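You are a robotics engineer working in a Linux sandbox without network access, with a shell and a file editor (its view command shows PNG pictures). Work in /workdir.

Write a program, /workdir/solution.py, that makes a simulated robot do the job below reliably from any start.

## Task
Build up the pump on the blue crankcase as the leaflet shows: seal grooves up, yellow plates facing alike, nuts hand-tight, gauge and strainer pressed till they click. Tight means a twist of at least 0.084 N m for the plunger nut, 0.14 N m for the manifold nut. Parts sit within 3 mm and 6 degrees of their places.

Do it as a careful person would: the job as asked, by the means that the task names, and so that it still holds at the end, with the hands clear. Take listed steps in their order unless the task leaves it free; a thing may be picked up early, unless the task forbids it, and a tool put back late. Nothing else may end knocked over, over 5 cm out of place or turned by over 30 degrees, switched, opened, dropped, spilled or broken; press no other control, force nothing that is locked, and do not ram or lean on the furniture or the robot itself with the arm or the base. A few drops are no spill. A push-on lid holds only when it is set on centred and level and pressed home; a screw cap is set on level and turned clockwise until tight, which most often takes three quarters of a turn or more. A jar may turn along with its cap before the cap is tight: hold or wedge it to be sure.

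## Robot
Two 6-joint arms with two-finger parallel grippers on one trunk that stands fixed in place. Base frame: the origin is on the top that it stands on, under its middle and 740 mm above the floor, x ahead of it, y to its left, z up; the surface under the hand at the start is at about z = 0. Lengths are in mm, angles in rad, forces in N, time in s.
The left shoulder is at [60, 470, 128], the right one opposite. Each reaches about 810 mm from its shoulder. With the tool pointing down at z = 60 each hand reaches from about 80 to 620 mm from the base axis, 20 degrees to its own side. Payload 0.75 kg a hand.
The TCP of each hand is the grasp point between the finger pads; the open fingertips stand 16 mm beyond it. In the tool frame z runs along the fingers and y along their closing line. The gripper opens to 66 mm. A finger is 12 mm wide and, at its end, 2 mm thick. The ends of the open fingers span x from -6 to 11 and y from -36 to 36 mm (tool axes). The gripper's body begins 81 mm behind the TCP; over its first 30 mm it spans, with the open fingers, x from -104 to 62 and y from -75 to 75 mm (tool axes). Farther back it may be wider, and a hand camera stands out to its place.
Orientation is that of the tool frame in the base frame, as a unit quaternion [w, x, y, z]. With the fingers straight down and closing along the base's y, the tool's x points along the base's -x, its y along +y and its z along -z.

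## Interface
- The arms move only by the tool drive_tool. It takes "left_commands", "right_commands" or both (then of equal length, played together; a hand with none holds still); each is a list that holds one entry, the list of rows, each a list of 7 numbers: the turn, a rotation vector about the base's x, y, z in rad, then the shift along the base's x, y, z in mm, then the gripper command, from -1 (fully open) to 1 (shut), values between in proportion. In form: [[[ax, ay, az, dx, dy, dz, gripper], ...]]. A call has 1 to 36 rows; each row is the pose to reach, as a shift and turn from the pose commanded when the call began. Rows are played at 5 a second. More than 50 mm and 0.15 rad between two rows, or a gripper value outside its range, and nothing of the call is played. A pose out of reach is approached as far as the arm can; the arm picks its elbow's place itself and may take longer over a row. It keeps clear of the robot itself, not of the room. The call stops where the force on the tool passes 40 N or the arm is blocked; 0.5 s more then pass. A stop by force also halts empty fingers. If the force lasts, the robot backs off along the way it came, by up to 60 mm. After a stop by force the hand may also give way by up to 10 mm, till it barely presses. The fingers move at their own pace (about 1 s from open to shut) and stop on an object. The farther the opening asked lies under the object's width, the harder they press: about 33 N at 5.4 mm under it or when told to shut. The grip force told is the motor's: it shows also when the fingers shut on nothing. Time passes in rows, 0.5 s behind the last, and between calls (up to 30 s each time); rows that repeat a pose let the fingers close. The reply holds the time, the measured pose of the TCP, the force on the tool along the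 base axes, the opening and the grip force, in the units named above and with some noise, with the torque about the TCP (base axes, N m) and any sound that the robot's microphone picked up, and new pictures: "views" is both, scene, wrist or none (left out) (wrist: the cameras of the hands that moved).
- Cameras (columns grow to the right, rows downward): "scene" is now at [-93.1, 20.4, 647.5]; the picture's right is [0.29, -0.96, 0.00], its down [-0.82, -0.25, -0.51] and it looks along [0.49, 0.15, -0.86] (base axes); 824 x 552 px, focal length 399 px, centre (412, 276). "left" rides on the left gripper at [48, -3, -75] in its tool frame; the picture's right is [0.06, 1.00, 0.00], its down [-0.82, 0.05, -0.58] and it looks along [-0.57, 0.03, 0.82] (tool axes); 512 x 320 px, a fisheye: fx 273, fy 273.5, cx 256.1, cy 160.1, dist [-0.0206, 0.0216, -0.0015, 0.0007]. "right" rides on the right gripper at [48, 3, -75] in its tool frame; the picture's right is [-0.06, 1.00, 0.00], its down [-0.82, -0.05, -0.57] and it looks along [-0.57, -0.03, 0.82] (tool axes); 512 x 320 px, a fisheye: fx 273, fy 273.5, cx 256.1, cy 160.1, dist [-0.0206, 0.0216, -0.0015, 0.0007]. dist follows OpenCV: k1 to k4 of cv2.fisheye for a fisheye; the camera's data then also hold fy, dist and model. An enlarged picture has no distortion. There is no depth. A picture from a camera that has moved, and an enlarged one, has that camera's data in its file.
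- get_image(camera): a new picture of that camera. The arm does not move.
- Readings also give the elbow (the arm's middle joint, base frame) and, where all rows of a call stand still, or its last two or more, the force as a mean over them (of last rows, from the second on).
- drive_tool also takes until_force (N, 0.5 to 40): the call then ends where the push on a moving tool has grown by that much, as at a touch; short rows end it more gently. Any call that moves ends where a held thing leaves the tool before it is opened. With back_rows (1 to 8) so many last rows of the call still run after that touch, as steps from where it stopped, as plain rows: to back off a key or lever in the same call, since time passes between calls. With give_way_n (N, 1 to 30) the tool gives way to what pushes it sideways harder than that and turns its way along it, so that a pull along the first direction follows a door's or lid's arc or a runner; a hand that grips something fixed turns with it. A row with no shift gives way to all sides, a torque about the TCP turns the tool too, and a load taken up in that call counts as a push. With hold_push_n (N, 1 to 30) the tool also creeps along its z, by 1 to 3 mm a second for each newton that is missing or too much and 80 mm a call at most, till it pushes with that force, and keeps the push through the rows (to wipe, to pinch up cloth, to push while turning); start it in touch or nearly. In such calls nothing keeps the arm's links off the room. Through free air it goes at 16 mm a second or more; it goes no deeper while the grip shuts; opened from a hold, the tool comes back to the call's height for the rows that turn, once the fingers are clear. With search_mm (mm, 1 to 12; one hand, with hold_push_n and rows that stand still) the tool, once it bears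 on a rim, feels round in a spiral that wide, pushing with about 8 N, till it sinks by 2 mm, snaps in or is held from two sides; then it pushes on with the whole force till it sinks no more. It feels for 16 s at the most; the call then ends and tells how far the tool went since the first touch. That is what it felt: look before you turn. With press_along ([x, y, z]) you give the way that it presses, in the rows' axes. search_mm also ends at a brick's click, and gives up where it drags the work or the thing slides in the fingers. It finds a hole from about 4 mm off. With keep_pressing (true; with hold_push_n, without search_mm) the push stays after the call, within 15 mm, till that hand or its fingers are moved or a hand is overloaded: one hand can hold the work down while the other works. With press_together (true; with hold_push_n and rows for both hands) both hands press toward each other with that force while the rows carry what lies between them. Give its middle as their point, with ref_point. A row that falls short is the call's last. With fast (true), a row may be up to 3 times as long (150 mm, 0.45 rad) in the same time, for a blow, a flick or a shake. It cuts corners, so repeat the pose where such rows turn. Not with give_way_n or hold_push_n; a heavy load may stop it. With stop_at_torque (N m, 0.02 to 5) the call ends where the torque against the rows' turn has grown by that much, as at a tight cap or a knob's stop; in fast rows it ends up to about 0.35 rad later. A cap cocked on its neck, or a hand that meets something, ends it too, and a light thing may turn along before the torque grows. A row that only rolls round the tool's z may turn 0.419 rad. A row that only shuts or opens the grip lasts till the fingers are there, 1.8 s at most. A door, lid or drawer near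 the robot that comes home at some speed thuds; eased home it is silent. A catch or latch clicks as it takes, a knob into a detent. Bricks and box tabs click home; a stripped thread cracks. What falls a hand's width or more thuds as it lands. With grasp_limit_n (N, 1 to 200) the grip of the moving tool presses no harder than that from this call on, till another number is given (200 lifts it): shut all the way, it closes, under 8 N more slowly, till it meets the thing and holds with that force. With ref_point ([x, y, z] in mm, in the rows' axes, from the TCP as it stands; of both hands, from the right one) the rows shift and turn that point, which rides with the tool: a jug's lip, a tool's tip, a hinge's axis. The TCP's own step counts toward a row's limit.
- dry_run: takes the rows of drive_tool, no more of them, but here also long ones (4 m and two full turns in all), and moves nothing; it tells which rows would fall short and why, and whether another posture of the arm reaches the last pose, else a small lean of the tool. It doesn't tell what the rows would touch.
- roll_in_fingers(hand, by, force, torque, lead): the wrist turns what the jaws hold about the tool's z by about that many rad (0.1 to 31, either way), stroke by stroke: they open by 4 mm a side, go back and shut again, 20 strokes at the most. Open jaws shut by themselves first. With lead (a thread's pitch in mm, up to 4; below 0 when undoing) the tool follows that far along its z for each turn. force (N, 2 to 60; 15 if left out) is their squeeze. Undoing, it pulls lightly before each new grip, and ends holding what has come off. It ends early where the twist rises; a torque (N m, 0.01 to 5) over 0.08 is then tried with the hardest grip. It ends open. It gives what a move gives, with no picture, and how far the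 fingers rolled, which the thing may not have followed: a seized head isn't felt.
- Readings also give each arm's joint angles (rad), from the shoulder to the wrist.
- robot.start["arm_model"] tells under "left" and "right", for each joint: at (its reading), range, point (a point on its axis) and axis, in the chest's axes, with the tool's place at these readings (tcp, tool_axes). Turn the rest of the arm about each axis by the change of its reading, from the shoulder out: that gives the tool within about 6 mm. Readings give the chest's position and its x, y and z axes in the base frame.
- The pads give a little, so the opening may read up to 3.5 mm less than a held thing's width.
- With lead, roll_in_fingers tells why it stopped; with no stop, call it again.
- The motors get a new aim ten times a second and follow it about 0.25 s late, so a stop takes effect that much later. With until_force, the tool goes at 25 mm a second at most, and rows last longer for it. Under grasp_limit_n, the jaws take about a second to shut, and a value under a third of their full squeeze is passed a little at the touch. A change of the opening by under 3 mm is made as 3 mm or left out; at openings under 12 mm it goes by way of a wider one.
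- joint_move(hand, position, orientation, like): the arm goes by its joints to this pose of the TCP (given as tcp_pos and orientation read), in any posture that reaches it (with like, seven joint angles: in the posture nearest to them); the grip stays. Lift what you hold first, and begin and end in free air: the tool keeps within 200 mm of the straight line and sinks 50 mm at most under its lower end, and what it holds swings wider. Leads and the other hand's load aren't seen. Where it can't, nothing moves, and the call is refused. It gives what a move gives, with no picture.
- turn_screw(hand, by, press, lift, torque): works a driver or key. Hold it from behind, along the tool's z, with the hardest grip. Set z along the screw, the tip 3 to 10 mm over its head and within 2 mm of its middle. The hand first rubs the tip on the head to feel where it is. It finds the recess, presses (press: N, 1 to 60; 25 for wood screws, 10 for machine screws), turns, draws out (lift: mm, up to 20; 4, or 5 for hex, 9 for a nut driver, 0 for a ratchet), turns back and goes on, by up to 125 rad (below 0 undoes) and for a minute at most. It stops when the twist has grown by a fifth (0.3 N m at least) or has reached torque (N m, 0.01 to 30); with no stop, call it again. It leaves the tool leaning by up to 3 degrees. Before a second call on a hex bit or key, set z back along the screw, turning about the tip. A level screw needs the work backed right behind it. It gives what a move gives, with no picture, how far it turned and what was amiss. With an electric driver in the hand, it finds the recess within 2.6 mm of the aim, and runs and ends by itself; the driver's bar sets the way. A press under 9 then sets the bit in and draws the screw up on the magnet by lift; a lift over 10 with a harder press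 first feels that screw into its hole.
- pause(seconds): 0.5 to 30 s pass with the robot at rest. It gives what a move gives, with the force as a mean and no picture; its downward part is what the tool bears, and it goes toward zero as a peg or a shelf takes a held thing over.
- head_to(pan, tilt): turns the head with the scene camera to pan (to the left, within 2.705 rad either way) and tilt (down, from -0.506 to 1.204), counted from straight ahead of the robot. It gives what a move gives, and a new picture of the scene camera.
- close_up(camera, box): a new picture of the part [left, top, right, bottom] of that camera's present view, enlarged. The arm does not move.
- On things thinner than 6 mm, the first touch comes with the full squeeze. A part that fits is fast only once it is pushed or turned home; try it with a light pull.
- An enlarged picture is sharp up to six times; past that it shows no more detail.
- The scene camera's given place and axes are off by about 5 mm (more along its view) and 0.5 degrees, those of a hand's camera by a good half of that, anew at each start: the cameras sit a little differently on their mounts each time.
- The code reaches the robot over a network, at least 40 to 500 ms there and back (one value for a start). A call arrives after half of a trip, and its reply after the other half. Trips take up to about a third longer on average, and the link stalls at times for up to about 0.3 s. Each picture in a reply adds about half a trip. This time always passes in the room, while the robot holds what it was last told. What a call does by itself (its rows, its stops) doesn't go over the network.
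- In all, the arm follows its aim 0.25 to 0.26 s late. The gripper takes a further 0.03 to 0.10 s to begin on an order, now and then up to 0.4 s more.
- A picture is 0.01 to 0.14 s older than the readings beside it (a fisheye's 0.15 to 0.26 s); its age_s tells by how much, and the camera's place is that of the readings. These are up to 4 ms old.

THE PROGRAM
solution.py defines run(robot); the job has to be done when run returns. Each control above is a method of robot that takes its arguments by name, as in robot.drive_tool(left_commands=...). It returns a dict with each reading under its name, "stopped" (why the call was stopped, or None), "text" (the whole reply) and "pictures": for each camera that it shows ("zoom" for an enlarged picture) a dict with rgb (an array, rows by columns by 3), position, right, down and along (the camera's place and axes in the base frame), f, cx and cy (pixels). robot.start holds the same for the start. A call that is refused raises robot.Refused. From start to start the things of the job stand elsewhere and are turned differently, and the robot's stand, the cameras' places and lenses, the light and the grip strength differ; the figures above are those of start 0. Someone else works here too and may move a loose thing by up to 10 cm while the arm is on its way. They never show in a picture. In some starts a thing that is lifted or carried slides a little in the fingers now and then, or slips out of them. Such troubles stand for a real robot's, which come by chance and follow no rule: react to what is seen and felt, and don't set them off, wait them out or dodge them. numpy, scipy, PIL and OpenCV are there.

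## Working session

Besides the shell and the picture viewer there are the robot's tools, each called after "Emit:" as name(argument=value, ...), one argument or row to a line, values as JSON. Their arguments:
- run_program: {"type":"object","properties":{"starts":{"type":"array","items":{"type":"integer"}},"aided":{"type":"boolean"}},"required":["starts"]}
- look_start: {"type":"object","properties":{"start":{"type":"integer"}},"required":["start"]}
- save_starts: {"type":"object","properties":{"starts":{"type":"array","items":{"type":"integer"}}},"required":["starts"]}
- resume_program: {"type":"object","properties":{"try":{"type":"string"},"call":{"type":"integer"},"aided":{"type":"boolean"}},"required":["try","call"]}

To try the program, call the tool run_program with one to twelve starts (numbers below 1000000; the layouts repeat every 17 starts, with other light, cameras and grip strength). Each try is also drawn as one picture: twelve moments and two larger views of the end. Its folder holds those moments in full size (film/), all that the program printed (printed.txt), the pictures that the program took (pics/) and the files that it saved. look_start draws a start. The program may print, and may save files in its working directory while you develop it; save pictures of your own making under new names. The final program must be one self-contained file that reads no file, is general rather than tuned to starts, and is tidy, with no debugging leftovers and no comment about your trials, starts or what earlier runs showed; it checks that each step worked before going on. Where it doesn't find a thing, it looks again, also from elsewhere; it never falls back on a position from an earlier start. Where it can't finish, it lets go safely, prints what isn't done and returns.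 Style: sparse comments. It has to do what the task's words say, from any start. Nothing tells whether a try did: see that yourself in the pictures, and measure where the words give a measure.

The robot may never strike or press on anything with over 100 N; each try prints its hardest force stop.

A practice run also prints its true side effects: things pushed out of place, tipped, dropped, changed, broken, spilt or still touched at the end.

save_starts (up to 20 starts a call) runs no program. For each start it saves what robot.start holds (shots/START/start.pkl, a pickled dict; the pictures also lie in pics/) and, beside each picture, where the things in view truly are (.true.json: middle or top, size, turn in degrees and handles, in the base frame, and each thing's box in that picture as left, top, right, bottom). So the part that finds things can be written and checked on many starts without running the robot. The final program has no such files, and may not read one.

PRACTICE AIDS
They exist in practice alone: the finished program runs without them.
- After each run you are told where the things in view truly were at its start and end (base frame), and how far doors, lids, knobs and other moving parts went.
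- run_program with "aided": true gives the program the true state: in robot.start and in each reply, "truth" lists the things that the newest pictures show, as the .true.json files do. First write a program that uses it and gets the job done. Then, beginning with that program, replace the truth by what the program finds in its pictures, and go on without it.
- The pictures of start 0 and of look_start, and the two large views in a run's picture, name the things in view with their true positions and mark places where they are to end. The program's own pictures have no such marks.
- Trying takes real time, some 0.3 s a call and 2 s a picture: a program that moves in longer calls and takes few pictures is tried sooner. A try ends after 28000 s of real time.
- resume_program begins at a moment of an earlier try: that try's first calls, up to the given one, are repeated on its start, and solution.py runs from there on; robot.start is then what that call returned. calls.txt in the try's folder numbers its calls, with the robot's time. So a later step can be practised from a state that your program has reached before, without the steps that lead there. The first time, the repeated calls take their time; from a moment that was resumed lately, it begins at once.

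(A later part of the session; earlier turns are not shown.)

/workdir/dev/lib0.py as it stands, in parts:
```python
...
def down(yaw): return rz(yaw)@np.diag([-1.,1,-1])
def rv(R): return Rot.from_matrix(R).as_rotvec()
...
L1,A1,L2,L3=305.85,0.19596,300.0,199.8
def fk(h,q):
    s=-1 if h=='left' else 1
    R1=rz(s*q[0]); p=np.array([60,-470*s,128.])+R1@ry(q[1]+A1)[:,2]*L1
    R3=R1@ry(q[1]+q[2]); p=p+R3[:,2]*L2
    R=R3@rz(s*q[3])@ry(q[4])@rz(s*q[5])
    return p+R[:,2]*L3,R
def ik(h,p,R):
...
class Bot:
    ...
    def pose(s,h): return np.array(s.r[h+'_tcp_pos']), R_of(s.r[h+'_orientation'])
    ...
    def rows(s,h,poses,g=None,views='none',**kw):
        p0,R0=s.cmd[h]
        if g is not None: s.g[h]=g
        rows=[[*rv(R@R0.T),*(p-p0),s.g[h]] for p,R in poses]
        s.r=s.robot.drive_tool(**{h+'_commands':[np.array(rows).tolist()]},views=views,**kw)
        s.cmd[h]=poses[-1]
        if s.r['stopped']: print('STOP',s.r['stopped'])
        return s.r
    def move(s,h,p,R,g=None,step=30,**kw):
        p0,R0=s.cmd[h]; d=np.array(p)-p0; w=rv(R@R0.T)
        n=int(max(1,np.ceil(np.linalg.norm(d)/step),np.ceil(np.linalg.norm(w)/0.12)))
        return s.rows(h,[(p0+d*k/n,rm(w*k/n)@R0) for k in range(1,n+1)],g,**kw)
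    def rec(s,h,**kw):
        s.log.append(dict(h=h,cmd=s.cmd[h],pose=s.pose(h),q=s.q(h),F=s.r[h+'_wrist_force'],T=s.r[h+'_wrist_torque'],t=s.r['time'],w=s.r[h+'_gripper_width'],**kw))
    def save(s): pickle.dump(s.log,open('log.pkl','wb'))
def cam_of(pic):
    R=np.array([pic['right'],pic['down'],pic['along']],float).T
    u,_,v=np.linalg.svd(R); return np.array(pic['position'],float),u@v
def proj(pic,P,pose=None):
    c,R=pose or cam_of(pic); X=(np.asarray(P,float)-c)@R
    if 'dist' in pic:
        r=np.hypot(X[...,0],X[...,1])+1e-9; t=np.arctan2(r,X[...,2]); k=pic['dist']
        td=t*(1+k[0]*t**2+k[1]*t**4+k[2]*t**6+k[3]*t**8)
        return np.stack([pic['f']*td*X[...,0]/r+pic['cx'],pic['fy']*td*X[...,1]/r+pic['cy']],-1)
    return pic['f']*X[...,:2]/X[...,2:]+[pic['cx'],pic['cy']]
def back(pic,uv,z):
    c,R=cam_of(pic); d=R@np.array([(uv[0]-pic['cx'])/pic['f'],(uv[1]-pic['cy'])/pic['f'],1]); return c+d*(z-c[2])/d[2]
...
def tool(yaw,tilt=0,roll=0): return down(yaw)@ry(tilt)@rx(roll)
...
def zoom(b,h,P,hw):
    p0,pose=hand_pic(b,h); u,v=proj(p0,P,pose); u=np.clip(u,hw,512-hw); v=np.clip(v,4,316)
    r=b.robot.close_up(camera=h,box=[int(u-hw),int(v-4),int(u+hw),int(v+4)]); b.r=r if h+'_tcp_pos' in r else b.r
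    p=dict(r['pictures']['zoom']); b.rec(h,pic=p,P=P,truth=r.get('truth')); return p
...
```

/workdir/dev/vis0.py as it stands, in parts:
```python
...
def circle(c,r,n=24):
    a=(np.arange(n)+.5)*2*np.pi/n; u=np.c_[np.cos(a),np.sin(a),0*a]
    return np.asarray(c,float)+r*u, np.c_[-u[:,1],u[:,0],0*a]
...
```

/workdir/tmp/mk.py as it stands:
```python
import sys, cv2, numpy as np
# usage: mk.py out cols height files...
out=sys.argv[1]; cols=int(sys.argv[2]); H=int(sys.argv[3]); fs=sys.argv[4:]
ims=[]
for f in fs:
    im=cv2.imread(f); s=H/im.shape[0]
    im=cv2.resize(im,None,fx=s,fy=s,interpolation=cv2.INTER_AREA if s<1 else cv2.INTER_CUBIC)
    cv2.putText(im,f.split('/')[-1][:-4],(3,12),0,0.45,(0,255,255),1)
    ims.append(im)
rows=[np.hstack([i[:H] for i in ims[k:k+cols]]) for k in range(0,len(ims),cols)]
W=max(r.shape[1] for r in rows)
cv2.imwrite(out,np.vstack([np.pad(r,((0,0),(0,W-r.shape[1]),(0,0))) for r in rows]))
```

```bash
cd /workdir; d=$(ls -d runs/* | tail -1); echo $d; cut -c1-300 $d/printed.txt | sed 's/  */ /g'
```

```text
runs/007_start0
0 [-1. -0.1 -5. ] [ 0.4 -0.2 -0.6] [-0.4 1.6 -0.3] [ 0. -0.9 -0.1] [ 0.6 1.1 -2.1] [-0.2 1.4 -1. ] [ 0.8 -0.5 0.3] [-0.3 0.2 0. ] [ 0.9 -0.2 0.7] [0.1 0.8 0.3]
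1 [-0.6 -1.6 2.2] [-0.4 0.5 0. ] [ 0.2 -0.5 -0.5] [-0.7 -0.6 0.3] [-0.4 0.9 2.1] [ 0.8 -0.5 -0.3] [ 0.1 -0.1 0.8]
2 [0.8 1.2 0.9] [-1.3 1.8 -3.3] [0.1 0.6 0.4] [ 0.1 -0.1 0.6] [-0.1 -2. 0.8] [0. 0.3 0. ] [-0.1 0.6 -0.1] [ 0.3 -1.1 -1.7] [-0.1 -0.4 0.7] [ 0. 0.6 -1.8]
3 [-0.4 0.7 1.5] [-2.1 -0.7 -6. ] [ 1.4 -2. -1.3] [ 0.8 -0.8 0.8] [-0.4 1.2 1.7] [-1.4 1.5 -2.6] [-0.9 0.2 0. ]
4 [ 0.7 -1.1 -4.2] [ 2.1 0.3 -0.4] [1.6 0.2 0.5] [ 0.4 -0.8 -0.4] [-1.2 1.1 -0.3] [-1.4 -0.1 -0.2] [ 1.5 -1. -0.3] [-0.2 -0. -1.2] [-0.4 0.4 2.3] [-0.1 1.4 -4.5]
5 [0.3 0.1 3.1] [ 0. -1. 5.2] [ 0.8 1.1 -0.4] [ 0.1 0.9 -0.1] [-0.1 -0. 1.2] [-0.4 0.5 0.4] [ 0.2 -0.3 -0.9]
6 [-0.9 -1.4 4.1] [ 1.3 -0.8 -0.8] [-1.3 0.8 0.7] [-0.1 -1.4 0.1] [-0.7 0.4 1.3] [-0.1 0. -1.5] [-1.8 0.5 -2.6] [ 1.2 -1.6 2.2] [ 0.3 -0.3 2.4] [ 1. -1.3 -1.5]
7 [-1.2 -0.8 -5.7] [ 0.7 -1.3 -1.2] [ 3.2 -0. -2. ] [-1.3 1.4 1.2] [-1.3 -0.9 1.6] [-0.5 0.6 0.5] [-0.2 0.1 -2.5]
8 [ 0.1 -1.6 0.6] [-0.1 1.6 1.5] [-0.2 0.5 0.8] [-0.3 0.5 0.8] [-0.2 0.5 -1.5] [ 0.3 -0.4 -1.3] [ 1.3 -0.2 2.2] [ 0. -1.8 1.3] [0.2 0. 0.8] [-0.1 0.8 0. ]
9 [ 0. 1.5 -4.5] [ 0.6 -0.6 -0.4] [0.5 1.1 1.3] [-0.9 -1. 2.3] [ 1. -0.5 -2.3] [-0.5 -1.1 1.6] [-1. 0.8 -1.9]
10 [-1. -1. 0.9] [1. 0.6 2.1] [0.9 1. 1.6] [-0.1 0.5 1.8] [ 0.8 -0.8 -2.1] [ 0.6 1.2 -2.2] [-0.5 -0.2 -0.1] [ 0.3 -0.1 0.9] [ 0.4 -0.4 0.4] [ 0. -0.3 0.4]
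11 [-0.3 1.5 0.4] [-0.8 1.6 -1.6] [ 1.1 -1.8 -0.5] [ 1.2 -2. -0.2] [-1.8 2. 2.8] [-0.6 1.1 -0.9] [ 0.5 -0.3 0.9]
12 [-1. -1.8 -2.2] [-1.2 0.1 -1.7] [ 0.5 -0.6 0.8] [1.3 0.1 0.8] [ 0.5 -0.2 -2.1] [-0.5 0.6 -2.6] [-0.1 0.5 0.1] [ 0.6 -0.8 -0.3] [ 0.1 -0. -0.3] [-0.2 0.9 -0.9]
13 [-0.6 -1. -2.1] [-0.6 -1. -0.2] [-0.3 -0.5 1.6] [ 1.1 1. -0.4] [ 0.4 -0.9 0.5] [-0.8 -0.6 -2.4] [ 0.9 1.2 -1. ]
```

```bash
cd /workdir; cat > dev/e4.py <<'EOF'
def run(robot):
    b=Bot(robot); h='left'
    P=np.array([280,100,200.])
    b.move(h,[280,200,300],down(0)); b.move(h,P,down(-1))
    q0=ik(h,P,down(-1))
    for j in (0,1,2,4):
        q0=q0.copy()
        for k in [25]+list(np.arange(26,46,1))+[44,40,36]+list(np.arange(34,2,-1.5)):
            q=q0.copy(); q[j]+=k*.001
            b.rows(h,[fk(h,q)]); b.rec(h,j=j,k=k,q0=q0)
        for i in range(4):
            b.r=robot.pause(seconds=2); b.rec(h,j=j,k=k,q0=q0)
        q0=q
    b.save()
EOF
cat dev/lib0.py dev/e4.py > solution.py
```

```text
(no output)
```

Emit:
run_program(
  starts=[0],
)

```text
start 0: the program ran to its end; ended at 186 s after 202 calls; force stops 0; side effects: none; picture: runs/008_start0/film.png
truly, at the start (base frame, mm): oil seal middle [114.0, 195.0, 4.0], turned 106.0 degrees; ceramic plunger middle [358.0, 158.0, 15.0], turned -38.0 degrees; seal housing middle [74.0, 136.0, 6.0], turned 48.0 degrees; water seal middle [320.0, -45.0, 5.0], turned -178.0 degrees; oil seal middle [118.0, 340.0, 4.0], turned 164.0 degrees; ceramic plunger middle [278.0, 363.0, 15.0], turned -100.0 degrees; seal housing middle [430.0, 104.0, 6.0], turned -146.0 degrees; water seal middle [182.0, 28.0, 5.0], turned -80.0 degrees; oil seal middle [363.0, 287.0, 4.0], turned -81.0 degrees; ceramic plunger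 middle [422.0, 183.0, 15.0], turned 82.0 degrees; seal housing middle [294.0, -183.0, 6.0], turned 66.0 degrees; water seal middle [344.0, -103.0, 5.0], turned -30.0 degrees; pump manifold middle [453.0, -75.0, 26.0], turned 100.0 degrees; plunger nut middle [475.0, 198.0, 6.0], turned 56.0 degrees; plunger nut middle [484.0, 466.0, 6.0], turned 72.0 degrees; plunger nut middle [317.0, 377.0, 6.0], turned -56.0 degrees
truly, at the end (base frame, mm): oil seal middle [114.0, 195.0, 4.0], turned 106.0 degrees; ceramic plunger middle [358.0, 158.0, 15.0], turned -38.0 degrees; seal housing middle [74.0, 136.0, 6.0], turned 48.0 degrees; water seal middle [320.0, -45.0, 5.0], turned -178.0 degrees; oil seal middle [118.0, 340.0, 4.0], turned 164.0 degrees; ceramic plunger middle [278.0, 363.0, 15.0], turned -100.0 degrees; seal housing middle [430.0, 104.0, 6.0], turned -146.0 degrees; water seal middle [182.0, 28.0, 5.0], turned -80.0 degrees; oil seal middle [363.0, 287.0, 4.0], turned -81.0 degrees; ceramic plunger middle [422.0, 183.0, 15.0], turned 82.0 degrees; seal housing middle [294.0, -183.0, 6.0], turned 66.0 degrees; water seal middle [344.0, -103.0, 5.0], turned -30.0 degrees; pump manifold middle [453.0, -75.0, 26.0], turned 100.0 degrees; plunger nut middle [475.0, 198.0, 6.0], turned 56.0 degrees; plunger nut middle [484.0, 466.0, 6.0], turned 72.0 degrees; plunger nut middle [317.0, 377.0, 6.0], turned -56.0 degrees
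```

```bash
cd /workdir; d=$(ls -d runs/* | tail -1); cat > tmp/a4.py <<'EOF'
exec(open('dev/lib0.py').read()); import cv2,sys
L=pickle.load(open(sys.argv[1]+'/log.pkl','rb'))
def fuse(l):
    h=l['h']; q=l['q'].copy(); p,R=fk(h,q); J=np.array([np.r_[fk(h,q+e*1e-5)[0]-p,rv(fk(h,q+e*1e-5)[1]@R.T)]/1e-5 for e in np.eye(6)]).T
    W=np.r_[[1/.1]*3,[1/.001]*3]; A=np.vstack([J*W[:,None],np.eye(6)/.001]); y=np.r_[np.r_[l['pose'][0]-p,rv(l['pose'][1]@R.T)]*W,np.zeros(6)]
    return q+np.linalg.lstsq(A,y,rcond=None)[0]
Q=np.array([fuse(l) for l in L]); U=np.array([ik('left',*l['cmd']) for l in L]); Qr=np.array([l['q'] for l in L]); P=np.array([l['pose'][0] for l in L])
im=np.full((1000,1500,3),255,np.uint8)
for r,j in enumerate((0,1,2,4)):
    for A,col in ((U,(0,0,255)),(Q,(255,0,0)),(Qr,(0,160,0))):
        for i in range(len(L)): cv2.circle(im,(10+i*7,int(r*250+220-(A[i,j]-U[0,j]+(.025 if j==0 else 0))*4000)),2,col,-1)
cv2.imwrite('tmp/o.png',im); print((Qr-Q).mean(0)*1000,(Qr-Q).std(0)*1000)
print(np.round(np.diff(P[:30],axis=0),1).tolist())
EOF
python3 tmp/a4.py $d
```

```text
[-0.01  0.03  0.21  0.07  0.3  -0.35] [0.56 0.59 0.5  0.44 0.46 0.41]
[[0.0, -0.1, 0.0], [0.3, -0.4, -0.1], [-0.5, -0.6, -0.1], [-0.4, 0.1, -0.1], [0.0, -0.1, 0.0], [-0.1, 0.0, 0.0], [-1.2, -0.1, 0.0], [-0.1, -0.1, 0.1], [-0.4, -0.7, -0.3], [-0.4, -0.6, -0.7], [-1.0, 0.3, -0.1], [0.0, 0.0, 0.0], [-0.5, -0.3, 0.0], [-0.5, -0.8, -0.2], [0.0, 0.0, 0.0], [-0.1, 0.0, -0.1], [0.0, 0.0, 0.0], [-0.1, 0.0, 0.0], [-1.0, 0.5, 0.0], [-0.5, -0.3, 0.0], [-0.1, -0.4, -0.2], [0.0, 0.0, 0.1], [0.4, 0.1, 0.0], [0.1, 0.0, 0.0], [0.0, 0.0, 0.1], [0.7, 0.5, 0.1], [0.3, -0.2, 0.0], [0.2, 0.0, -0.1], [1.7, 0.6, 0.4]]
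```

View /workdir/tmp/o.png

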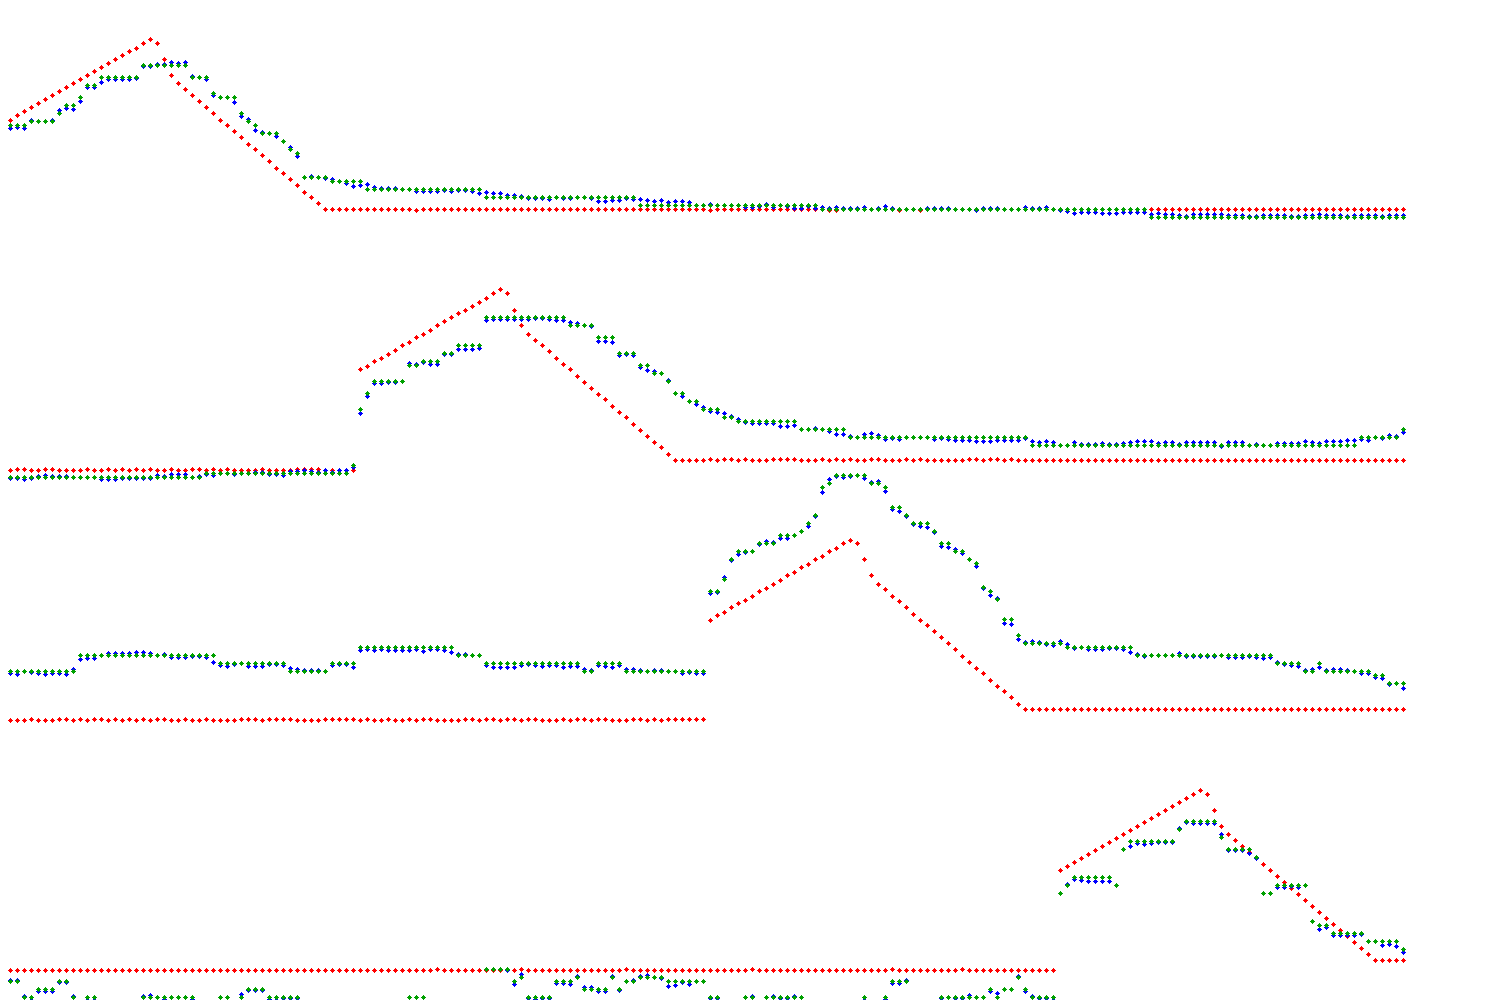

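```bash
cd /workdir; cat > dev/e5.py <<'EOF'
def jmove(b,h,p,R,g=None):
    q0=ik(h,*b.cmd[h]); q1=ik(h,np.array(p,float),R); n=int(max(2,np.abs(q1-q0).max()/.06))
    ps=[fk(h,q0+(q1-q0)*k/n) for k in range(1,n+1)]+[fk(h,q1)]*2
    for k in range(0,len(ps),36): b.rows(h,ps[k:k+36],g)
def szoom(b,P,f):
    p=b.robot.get_image(camera='scene')['pictures']['scene'] if not hasattr(b,'sp') else b.sp; b.sp=p
    u,v=proj(p,P); w=412*p['f']/f; hh=276*p['f']/f
    r=b.robot.close_up(camera='scene',box=[int(u-w),int(v-hh),int(u+w),int(v+hh)]); b.rec('left',pic=dict(r['pictures']['zoom']),P=P)
def run(robot):
    b=Bot(robot); h='left'
    robot.head_to(pan=0.2,tilt=1.0)
    for P in ([193,194,30],[136,138,10],[258,-111,8],[278,363,15],[317,377,6],[424,362,15],[453,-75,26],[294,-183,6],[0,0,30],[60,470,50]): szoom(b,np.array(P,float),2400 if P[0]>100 else 1200)
    P=np.array([200,-20,330.]); v=P-[-90,15,650]; v[1]=0; v/=np.linalg.norm(v); z=np.array([0,-1.,0])
    for x,g in ((-v,-1),(-v,0),(np.cross(v,z),0)):
        R=np.c_[x,np.cross(z,x),z]; print(ik(h,P,R)); jmove(b,h,P,R,g); b.rows(h,[b.cmd[h]]*3); szoom(b,P+[0,70,0],1300)
    jmove(b,h,[250,300,300],down(0),-1)
    for P,yaw,tilt in (([136,138,10],-2.2,-.6),([193,194,25],-1.4,-.7),([317,377,6],-.5,-.5),([74,136,6],-2,-.5),([182,28,5],-1.3,-.3),([278,363,15],-.3,-.5)):
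        P=np.array(P,float); R=tool(yaw,tilt); p=P-R@np.array([-.2,0,1])*(95 if P[2]>20 else 70); print(p,R[:,2],ik(h,p,R))
        jmove(b,h,[*b.cmd[h][0][:2],200],b.cmd[h][1]); jmove(b,h,[*p[:2],200],R); b.move(h,p,R); b.rows(h,[b.cmd[h]]*2); zoom(b,h,P,70)
    b.save()
EOF
cat dev/lib0.py dev/e5.py > solution.py; python3 -c "
exec(open('dev/lib0.py').read())
print(tool(0,.5)[:,2],tool(0,.5)[:,0])
for P,yaw,tilt in (([136,138,10],-2.2,-.6),([193,194,25],-1.4,-.7),([317,377,6],-.5,-.5),([74,136,6],-2,-.5),([182,28,5],-1.3,-.3),([278,363,15],-.3,-.5)):
        P=np.array(P,float); R=tool(yaw,tilt); p=P-R@np.array([-.2,0,1])*(95 if P[2]>20 else 70); print(p,R[:,2],p+R@[62,0,-81],ik('left',p,R))
"
```

```text
[-0.48  0.   -0.88] [-0.88  0.    0.48]
[166.06 179.3   59.87] [-0.33 -0.46 -0.83] [223.09 257.65  91.71] [ 0.86 -0.05  2.37  0.82  0.85 -1.91]
[180.13 268.63  85.42] [ 0.11 -0.63 -0.76] [163.2  366.78 107.43] [ 0.65 -0.62  2.78  0.88  0.61 -1.4 ]
[276.77 398.98  60.72] [ 0.42 -0.23 -0.88] [194.94 443.68 102.08] [ 0.19 -0.55  2.76  0.33  0.47 -0.57]
[ 93.08 177.69  60.72] [-0.2  -0.44 -0.88] [131.88 262.47 102.08] [ 1.23 -0.22  2.51  0.66  0.58 -1.28]
[172.89  60.82  67.74] [ 0.08 -0.28 -0.96] [150.64 140.96 126.8 ] [ 1.3   0.17  1.95 -0.    0.73  0.  ]
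[234.2  376.55  69.72] [ 0.46 -0.14 -0.88] [145.12 404.1  111.08] [ 0.67 -0.74  2.81 -0.3   0.62  0.58]
```

Emit:
run_program(
  starts=[0],
)

```text
start 0: the program crashed; ended at 2 s after 11 calls; force stops 0; side effects: none; picture: runs/009_start0/film.png
truly, at the start (base frame, mm): oil seal middle [114.0, 195.0, 4.0], turned 106.0 degrees; ceramic plunger middle [358.0, 158.0, 15.0], turned -38.0 degrees; seal housing middle [74.0, 136.0, 6.0], turned 48.0 degrees; water seal middle [320.0, -45.0, 5.0], turned -178.0 degrees; oil seal middle [118.0, 340.0, 4.0], turned 164.0 degrees; ceramic plunger middle [278.0, 363.0, 15.0], turned -100.0 degrees; seal housing middle [430.0, 104.0, 6.0], turned -146.0 degrees; water seal middle [182.0, 28.0, 5.0], turned -80.0 degrees; oil seal middle [363.0, 287.0, 4.0], turned -81.0 degrees; ceramic plunger middle [422.0, 183.0, 15.0], turned 82.0 degrees; seal housing middle [294.0, -183.0, 6.0], turned 66.0 degrees; water seal middle [344.0, -103.0, 5.0], turned -30.0 degrees; pump manifold middle [453.0, -75.0, 26.0], turned 100.0 degrees; plunger nut middle [475.0, 198.0, 6.0], turned 56.0 degrees; plunger nut middle [484.0, 466.0, 6.0], turned 72.0 degrees; plunger nut middle [317.0, 377.0, 6.0], turned -56.0 degrees
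truly, at the end (base frame, mm): oil seal middle [114.0, 195.0, 4.0], turned 106.0 degrees; ceramic plunger middle [358.0, 158.0, 15.0], turned -38.0 degrees; seal housing middle [74.0, 136.0, 6.0], turned 48.0 degrees; water seal middle [320.0, -45.0, 5.0], turned -178.0 degrees; oil seal middle [118.0, 340.0, 4.0], turned 164.0 degrees; ceramic plunger middle [278.0, 363.0, 15.0], turned -100.0 degrees; seal housing middle [430.0, 104.0, 6.0], turned -146.0 degrees; water seal middle [182.0, 28.0, 5.0], turned -80.0 degrees; oil seal middle [363.0, 287.0, 4.0], turned -81.0 degrees; ceramic plunger middle [422.0, 183.0, 15.0], turned 82.0 degrees; seal housing middle [294.0, -183.0, 6.0], turned 66.0 degrees; water seal middle [344.0, -103.0, 5.0], turned -30.0 degrees; pump manifold middle [453.0, -75.0, 26.0], turned 100.0 degrees; plunger nut middle [475.0, 198.0, 6.0], turned 56.0 degrees; plunger nut middle [484.0, 466.0, 6.0], turned 72.0 degrees; plunger nut middle [317.0, 377.0, 6.0], turned -56.0 degrees
Traceback (most recent call last):
  File "solution.py", line 83, in run
    for P in ([193,194,30],[136,138,10],[258,-111,8],[278,363,15],[317,377,6],[424,362,15],[453,-75,26],[294,-183,6],[0,0,30],[60,470,50]): szoom(b,np.array(P,float),2400 if P[0]>100 else 1200)
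                                                                                                                                            ~~~~~^^^^^^^^^^^^^^^^^^^^^^^^^^^^^^^^^^^^^^^^^^^^^^^^
  File "solution.py", line 79, in szoom
    r=b.robot.close_up(camera='scene',box=[int(u-w),int(v-hh),int(u+w),int(v+hh)]); b.rec('left',pic=dict(r['pictures']['zoom']),P=P)
Refused: 553 is not a number from 0 to 552
```

```bash
cd /workdir; d=$(ls -d runs/* | tail -1); echo $d; f=($(ls $d/pics/*zoom.png)); python3 tmp/mk.py tmp/o.png 2 552 ${f[10]} ${f[11]} ${f[12]} ${f[8]};  python3 tmp/mk.py tmp/o2.png 3 420 ${f[@]:13}
```

```text
runs/009_start0Traceback (most recent call last):
  File "/workdir/tmp/mk.py", line 11, in <module>
    W=max(r.shape[1] for r in rows)
ValueError: max() iterable argument is empty
Traceback (most recent call last):
  File "/workdir/tmp/mk.py", line 11, in <module>
    W=max(r.shape[1] for r in rows)
ValueError: max() iterable argument is empty
```

View /workdir/tmp/o.png

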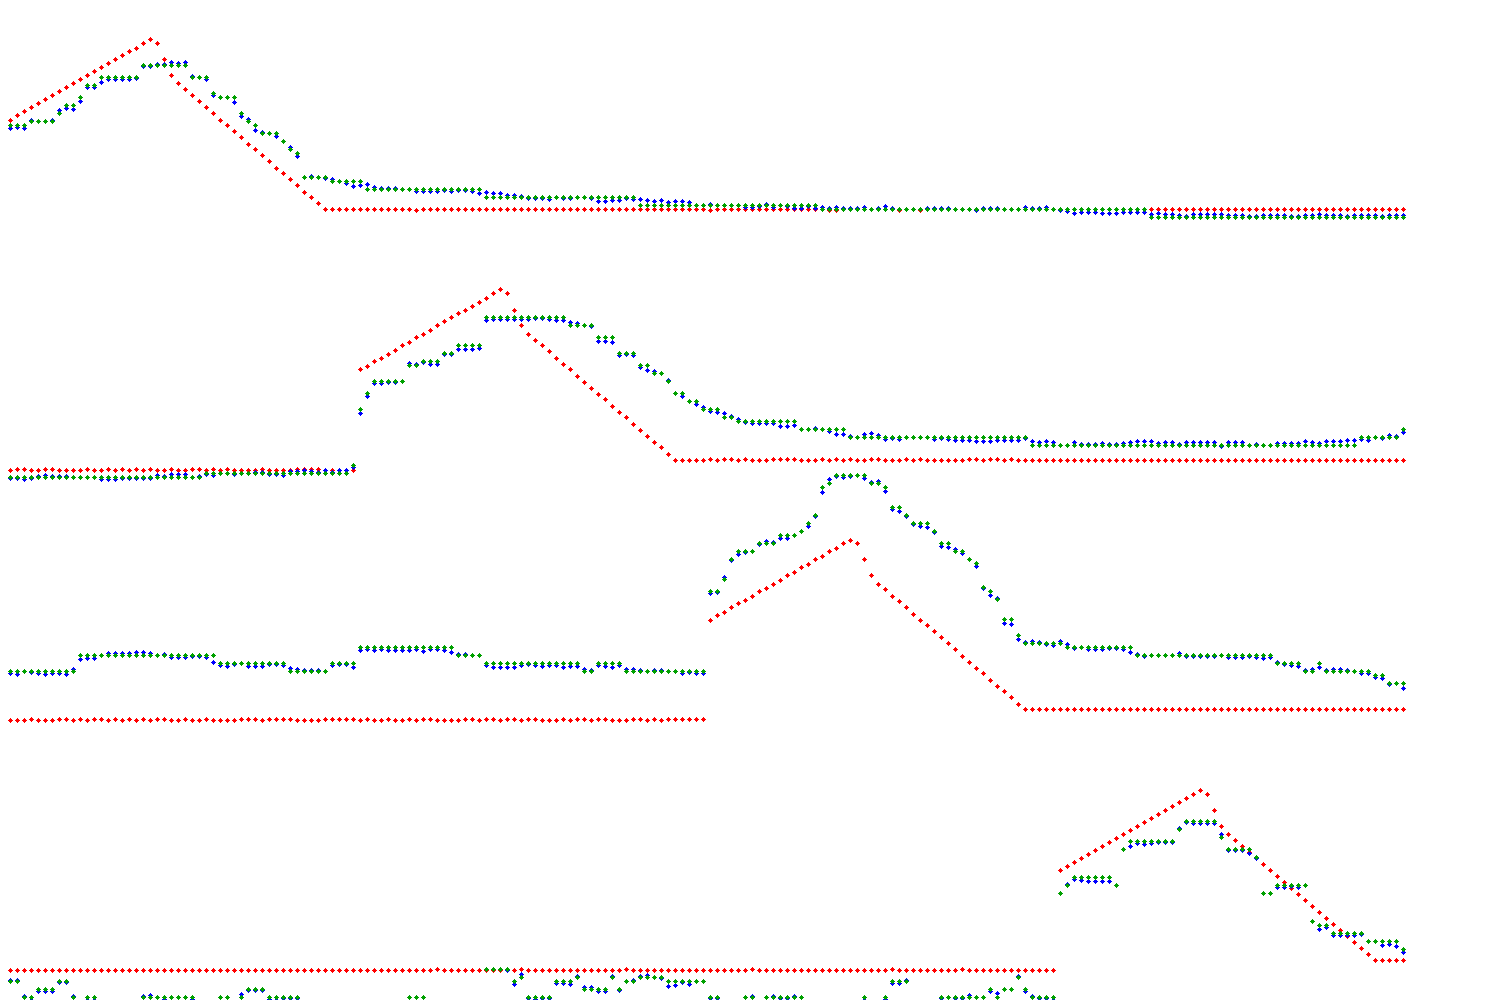

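View /workdir/tmp/o2.png

```text
The path /workdir/tmp/o2.png does not exist. Please provide a valid path.
```

```bash
cd /workdir; sed -i 's/box=\[int(u-w),int(v-hh),int(u+w),int(v+hh)\]/box=[max(0,int(u-w)),max(0,int(v-hh)),min(824,int(u+w)),min(552,int(v+hh))]/' dev/e5.py; cat dev/lib0.py dev/e5.py > solution.py
```

```text
(no output)
```

Emit:
run_program(
  starts=[0],
)

```text
start 0: the program ran to its end; ended at 87 s after 55 calls; force stops 0; side effects: none; picture: runs/010_start0/film.png
truly, at the start (base frame, mm): oil seal middle [114.0, 195.0, 4.0], turned 106.0 degrees; ceramic plunger middle [358.0, 158.0, 15.0], turned -38.0 degrees; seal housing middle [74.0, 136.0, 6.0], turned 48.0 degrees; water seal middle [320.0, -45.0, 5.0], turned -178.0 degrees; oil seal middle [118.0, 340.0, 4.0], turned 164.0 degrees; ceramic plunger middle [278.0, 363.0, 15.0], turned -100.0 degrees; seal housing middle [430.0, 104.0, 6.0], turned -146.0 degrees; water seal middle [182.0, 28.0, 5.0], turned -80.0 degrees; oil seal middle [363.0, 287.0, 4.0], turned -81.0 degrees; ceramic plunger middle [422.0, 183.0, 15.0], turned 82.0 degrees; seal housing middle [294.0, -183.0, 6.0], turned 66.0 degrees; water seal middle [344.0, -103.0, 5.0], turned -30.0 degrees; pump manifold middle [453.0, -75.0, 26.0], turned 100.0 degrees; plunger nut middle [475.0, 198.0, 6.0], turned 56.0 degrees; plunger nut middle [484.0, 466.0, 6.0], turned 72.0 degrees; plunger nut middle [317.0, 377.0, 6.0], turned -56.0 degrees
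truly, at the end (base frame, mm): oil seal middle [114.0, 195.0, 4.0], turned 106.0 degrees; ceramic plunger middle [358.0, 158.0, 15.0], turned -38.0 degrees; seal housing middle [74.0, 136.0, 6.0], turned 48.0 degrees; water seal middle [320.0, -45.0, 5.0], turned -178.0 degrees; oil seal middle [118.0, 340.0, 4.0], turned 164.0 degrees; ceramic plunger middle [278.0, 363.0, 15.0], turned -100.0 degrees; seal housing middle [430.0, 104.0, 6.0], turned -146.0 degrees; water seal middle [182.0, 28.0, 5.0], turned -80.0 degrees; oil seal middle [363.0, 287.0, 4.0], turned -81.0 degrees; ceramic plunger middle [422.0, 183.0, 15.0], turned 82.0 degrees; seal housing middle [294.0, -183.0, 6.0], turned 66.0 degrees; water seal middle [344.0, -103.0, 5.0], turned -30.0 degrees; pump manifold middle [453.0, -75.0, 26.0], turned 100.0 degrees; plunger nut middle [475.0, 198.0, 6.0], turned 56.0 degrees; plunger nut middle [484.0, 466.0, 6.0], turned 72.0 degrees; plunger nut middle [317.0, 377.0, 6.0], turned -56.0 degrees
[ 1.12 -0.07  1.98  2.18  0.56  0.14]
[ 1.12 -0.07  1.98  2.18  0.56  0.14]
[ 1.12 -0.07  1.98  2.18  0.56 -1.43]
[166.06 179.3   59.87] [-0.33 -0.46 -0.83] [ 0.86 -0.05  2.37  0.82  0.85 -1.91]
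[180.13 268.63  85.42] [ 0.11 -0.63 -0.76] [ 0.65 -0.62  2.78  0.88  0.61 -1.4 ]
[276.77 398.98  60.72] [ 0.42 -0.23 -0.88] [ 0.19 -0.55  2.76  0.33  0.47 -0.57]
[ 93.08 177.69  60.72] [-0.2  -0.44 -0.88] [ 1.23 -0.22  2.51  0.66  0.58 -1.28]
[172.89  60.82  67.74] [ 0.08 -0.28 -0.96] [ 1.3   0.17  1.95 -0.    0.73  0.  ]
[234.2  376.55  69.72] [ 0.46 -0.14 -0.88] [ 0.67 -0.74  2.81 -0.3   0.62  0.58]
```

```bash
cd /workdir; d=$(ls -d runs/* | tail -1); echo $d; f=($(ls $d/pics/*zoom.png)); python3 tmp/mk.py tmp/o.png 2 552 ${f[10]} ${f[11]} ${f[12]} ${f[8]};  python3 tmp/mk.py tmp/o2.png 3 420 ${f[@]:13}
```

```text
runs/010_start0
```

View /workdir/tmp/o.png

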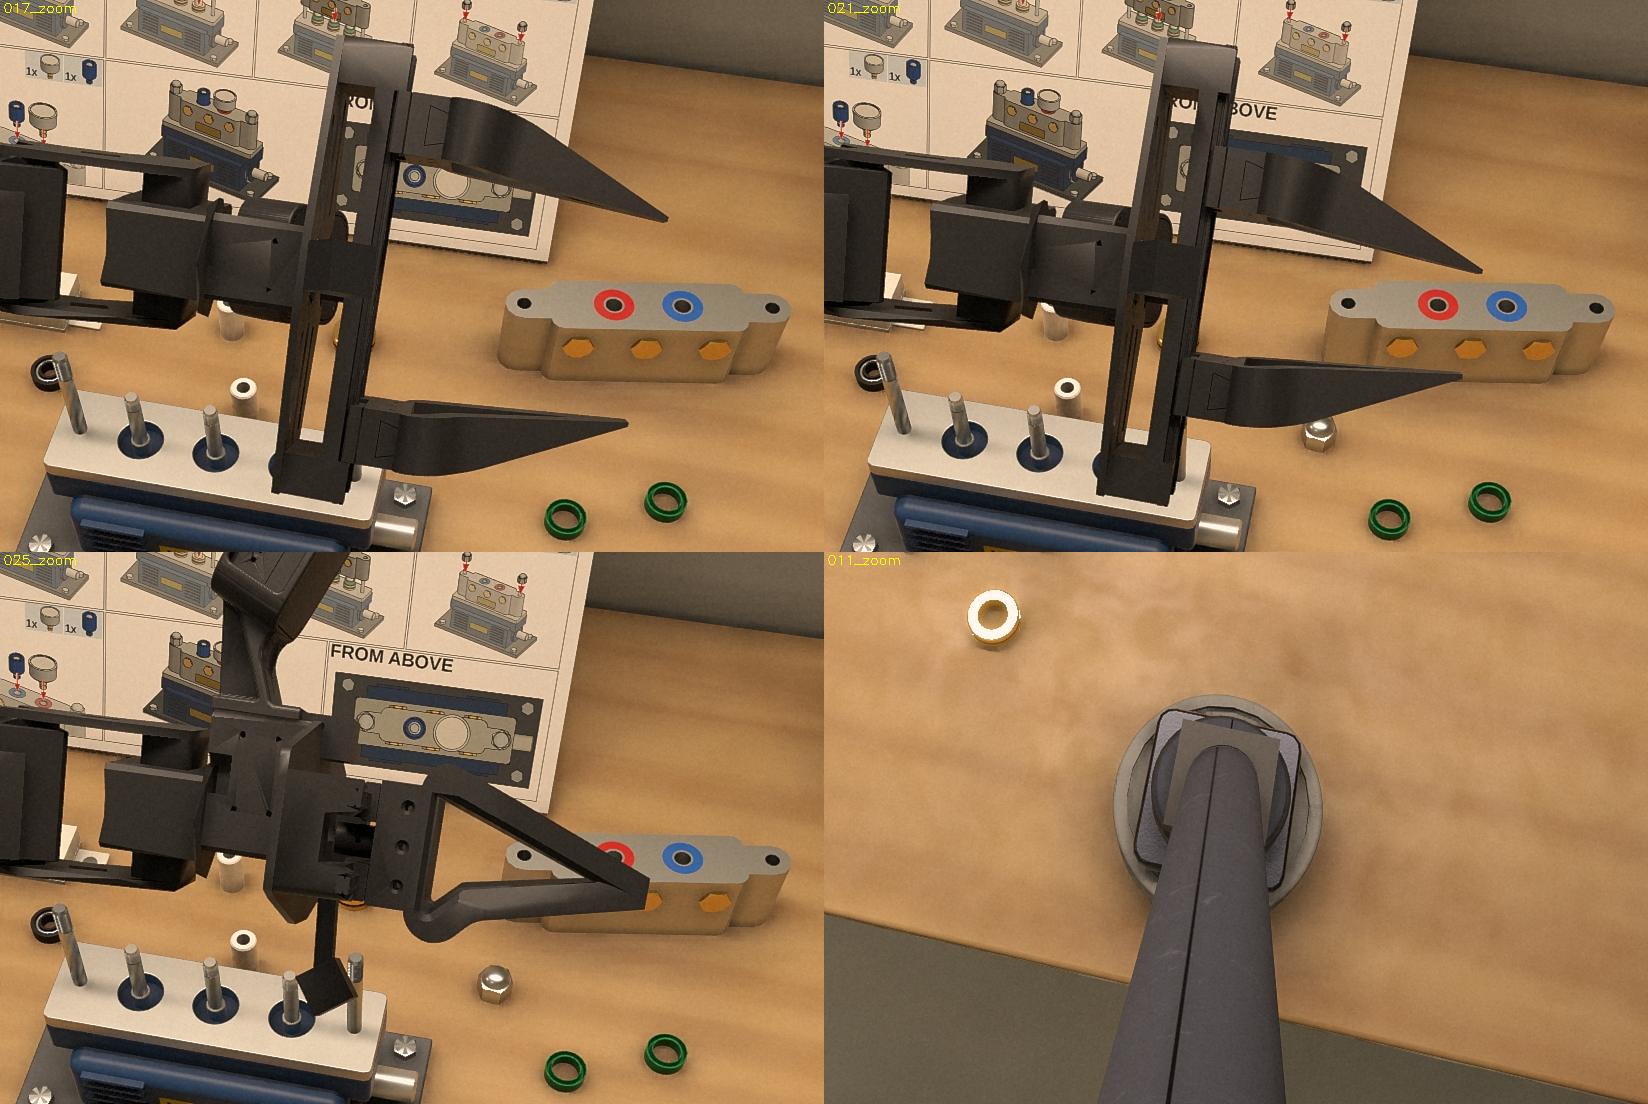

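View /workdir/tmp/o2.png

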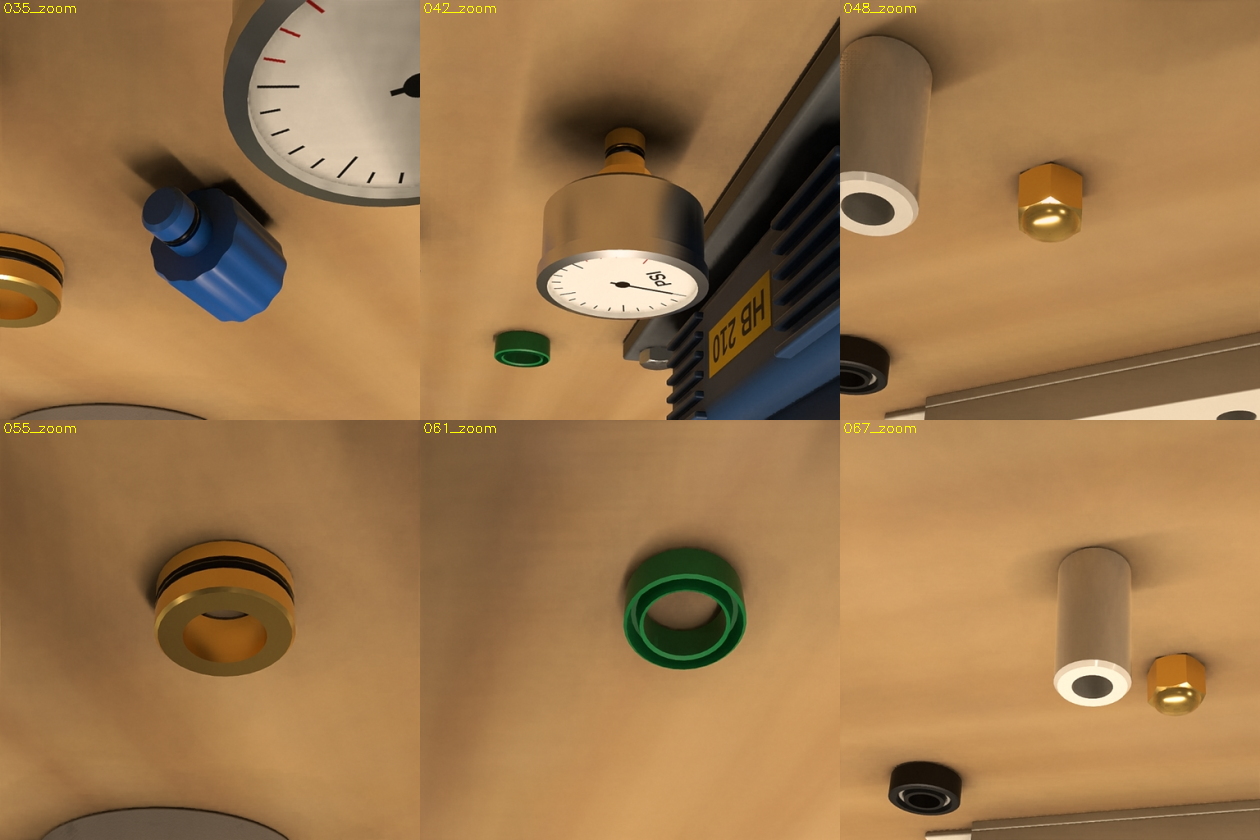

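```bash
cd /workdir; cat > tmp/g1.py <<'EOF'
exec(open('dev/lib0.py').read()); np.set_printoptions(precision=1)
L=pickle.load(open('runs/010_start0/log.pkl','rb'))
def pl(l,uv,ax,val):
    pic=l['pic']; c,R=cam_of(pic); p,Rt=l['pose']; d=Rt.T@R@np.array([(uv[0]-pic['cx'])/pic['f'],(uv[1]-pic['cy'])/pic['f'],1]); o=Rt.T@(c-p); return o+d*(val-o[ax])/d[ax]
l=L[12]; c,R=cam_of(l['pic']); print('w',L[10]['w'],L[11]['w'],'eye',l['pose'][1].T@(c-l['pose'][0]))
s=np.sign((l['pose'][1].T@(c-l['pose'][0]))[1])
for n,uv,y in [('tipA',(649,327),17),('tipB',(647,357),17),('top',(447,212),25),('top2',(432,238),40),('knee',(490,366),25),('bulge',(432,390),30),('bulge2',(403,362),40),('rail1',(377,228),70),('rail2',(368,354),70),('railb',(296,372),40),('railc',(275,235),70),('raild',(318,165),40),('cam1',(335,406),9),('cam2',(357,446),9),('cam3',(320,466),9),('cam4',(297,428),9),('mount',(336,0),20),('mount2',(290,85),20),('mount3',(212,35),20)]: print(n,pl(l,uv,1,y*s),end='; ')
print()
l=L[11]
for n,uv,x in [('tipU',(658,271),4),('tipD',(638,377),4),('U out',(520,175),0),('U out',(470,153),0),('U in',(500,222),20),('U in',(393,205),20),('D in',(530,368),0),('D in',(420,358),0),('D out',(530,405),5),('D out',(440,428),20),('rail',(412,45),0),('rail',(345,505),20),('rail',(272,492),30),('wrist',(200,165),25),('wrist',(175,325),25)]: print(n,pl(l,uv,0,x),end='; ')
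print()
p=L[8]['pic']; print('mast',back(p,(393,253),10),back(p,(290,253),10),back(p,(497,253),10))
for z in (100,200,300): print([back(p,uv,z) for uv in [(275,552),(462,552)]])
EOF
python3 tmp/g1.py; d=runs/010_start0; f=($(ls $d/pics/*zoom.png)); python3 - <<'EOF'
import cv2,glob,numpy as np
f=sorted(glob.glob('/workdir/runs/010_start0/pics/*zoom.png')); c=[cv2.imread(x) for x in f]
a=np.hstack([c[i][176:376,312:512] for i in (0,1,2,3,4,7)]); b=np.hstack([c[5][126:426,112:712],c[6][126:426,112:712]])
cv2.imwrite('/workdir/tmp/o.png',np.vstack([a,b]))
EOF
```

```text
w 66.1 33.0 eye [   0.3 -431.7  -38.6]
tipA [  2.  -17.    5.8]; tipB [ 11.2 -17.    6.8]; top [-23.5 -25.  -61.4]; top2 [-14.6 -40.  -63.7]; knee [ 20.9 -25.  -40.8]; bulge [ 30.7 -30.  -57.2]; bulge2 [ 22.9 -40.  -66.7]; rail1 [-14.  -70.  -77.2]; rail2 [ 20.5 -70.  -74.6]; railb [ 30.9 -40.  -98.6]; railc [  -8.2  -70.  -105.1]; raild [ -30.9  -40.  -100.6]; cam1 [ 42.4  -9.  -88.9]; cam2 [ 54.3  -9.  -79.8]; cam3 [ 62.9  -9.  -91. ]; cam4 [  51.6   -9.  -100.4]; mount [ -82.   -20.  -105.2]; mount2 [ -55.3  -20.  -115.9]; mount3 [ -67.1  -20.  -142.4]; 
tipU [  4.  -14.6   6.3]; tipD [ 4.  19.7  6.3]; U out [  0.  -38.2 -42.1]; U out [  0.  -42.7 -59.1]; U in [ 20.  -21.6 -46. ]; U in [ 20.  -22.  -79.7]; D in [  0.   22.5 -28.3]; D in [  0.   24.8 -64.6]; D out [  5.   34.1 -26.4]; D out [ 20.   44.6 -54. ]; rail [  0.  -73.3 -83. ]; rail [ 20.   74.3 -80.3]; rail [  30.    72.2 -103.2]; wrist [  25.   -25.1 -140.7]; wrist [  25.    25.1 -142.2]; 
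mast [13.7 11.3 10. ] [ 3.6 61.1 10. ] [ 23.9 -39.   10. ]
[array([-112.3,   36.8,  100. ]), array([-98.3, -32.3, 100. ])]
[array([-108. ,   32.7,  200. ]), array([-96.6, -23.9, 200. ])]
[array([-103.8,   28.6,  300. ]), array([-94.9, -15.4, 300. ])]
```

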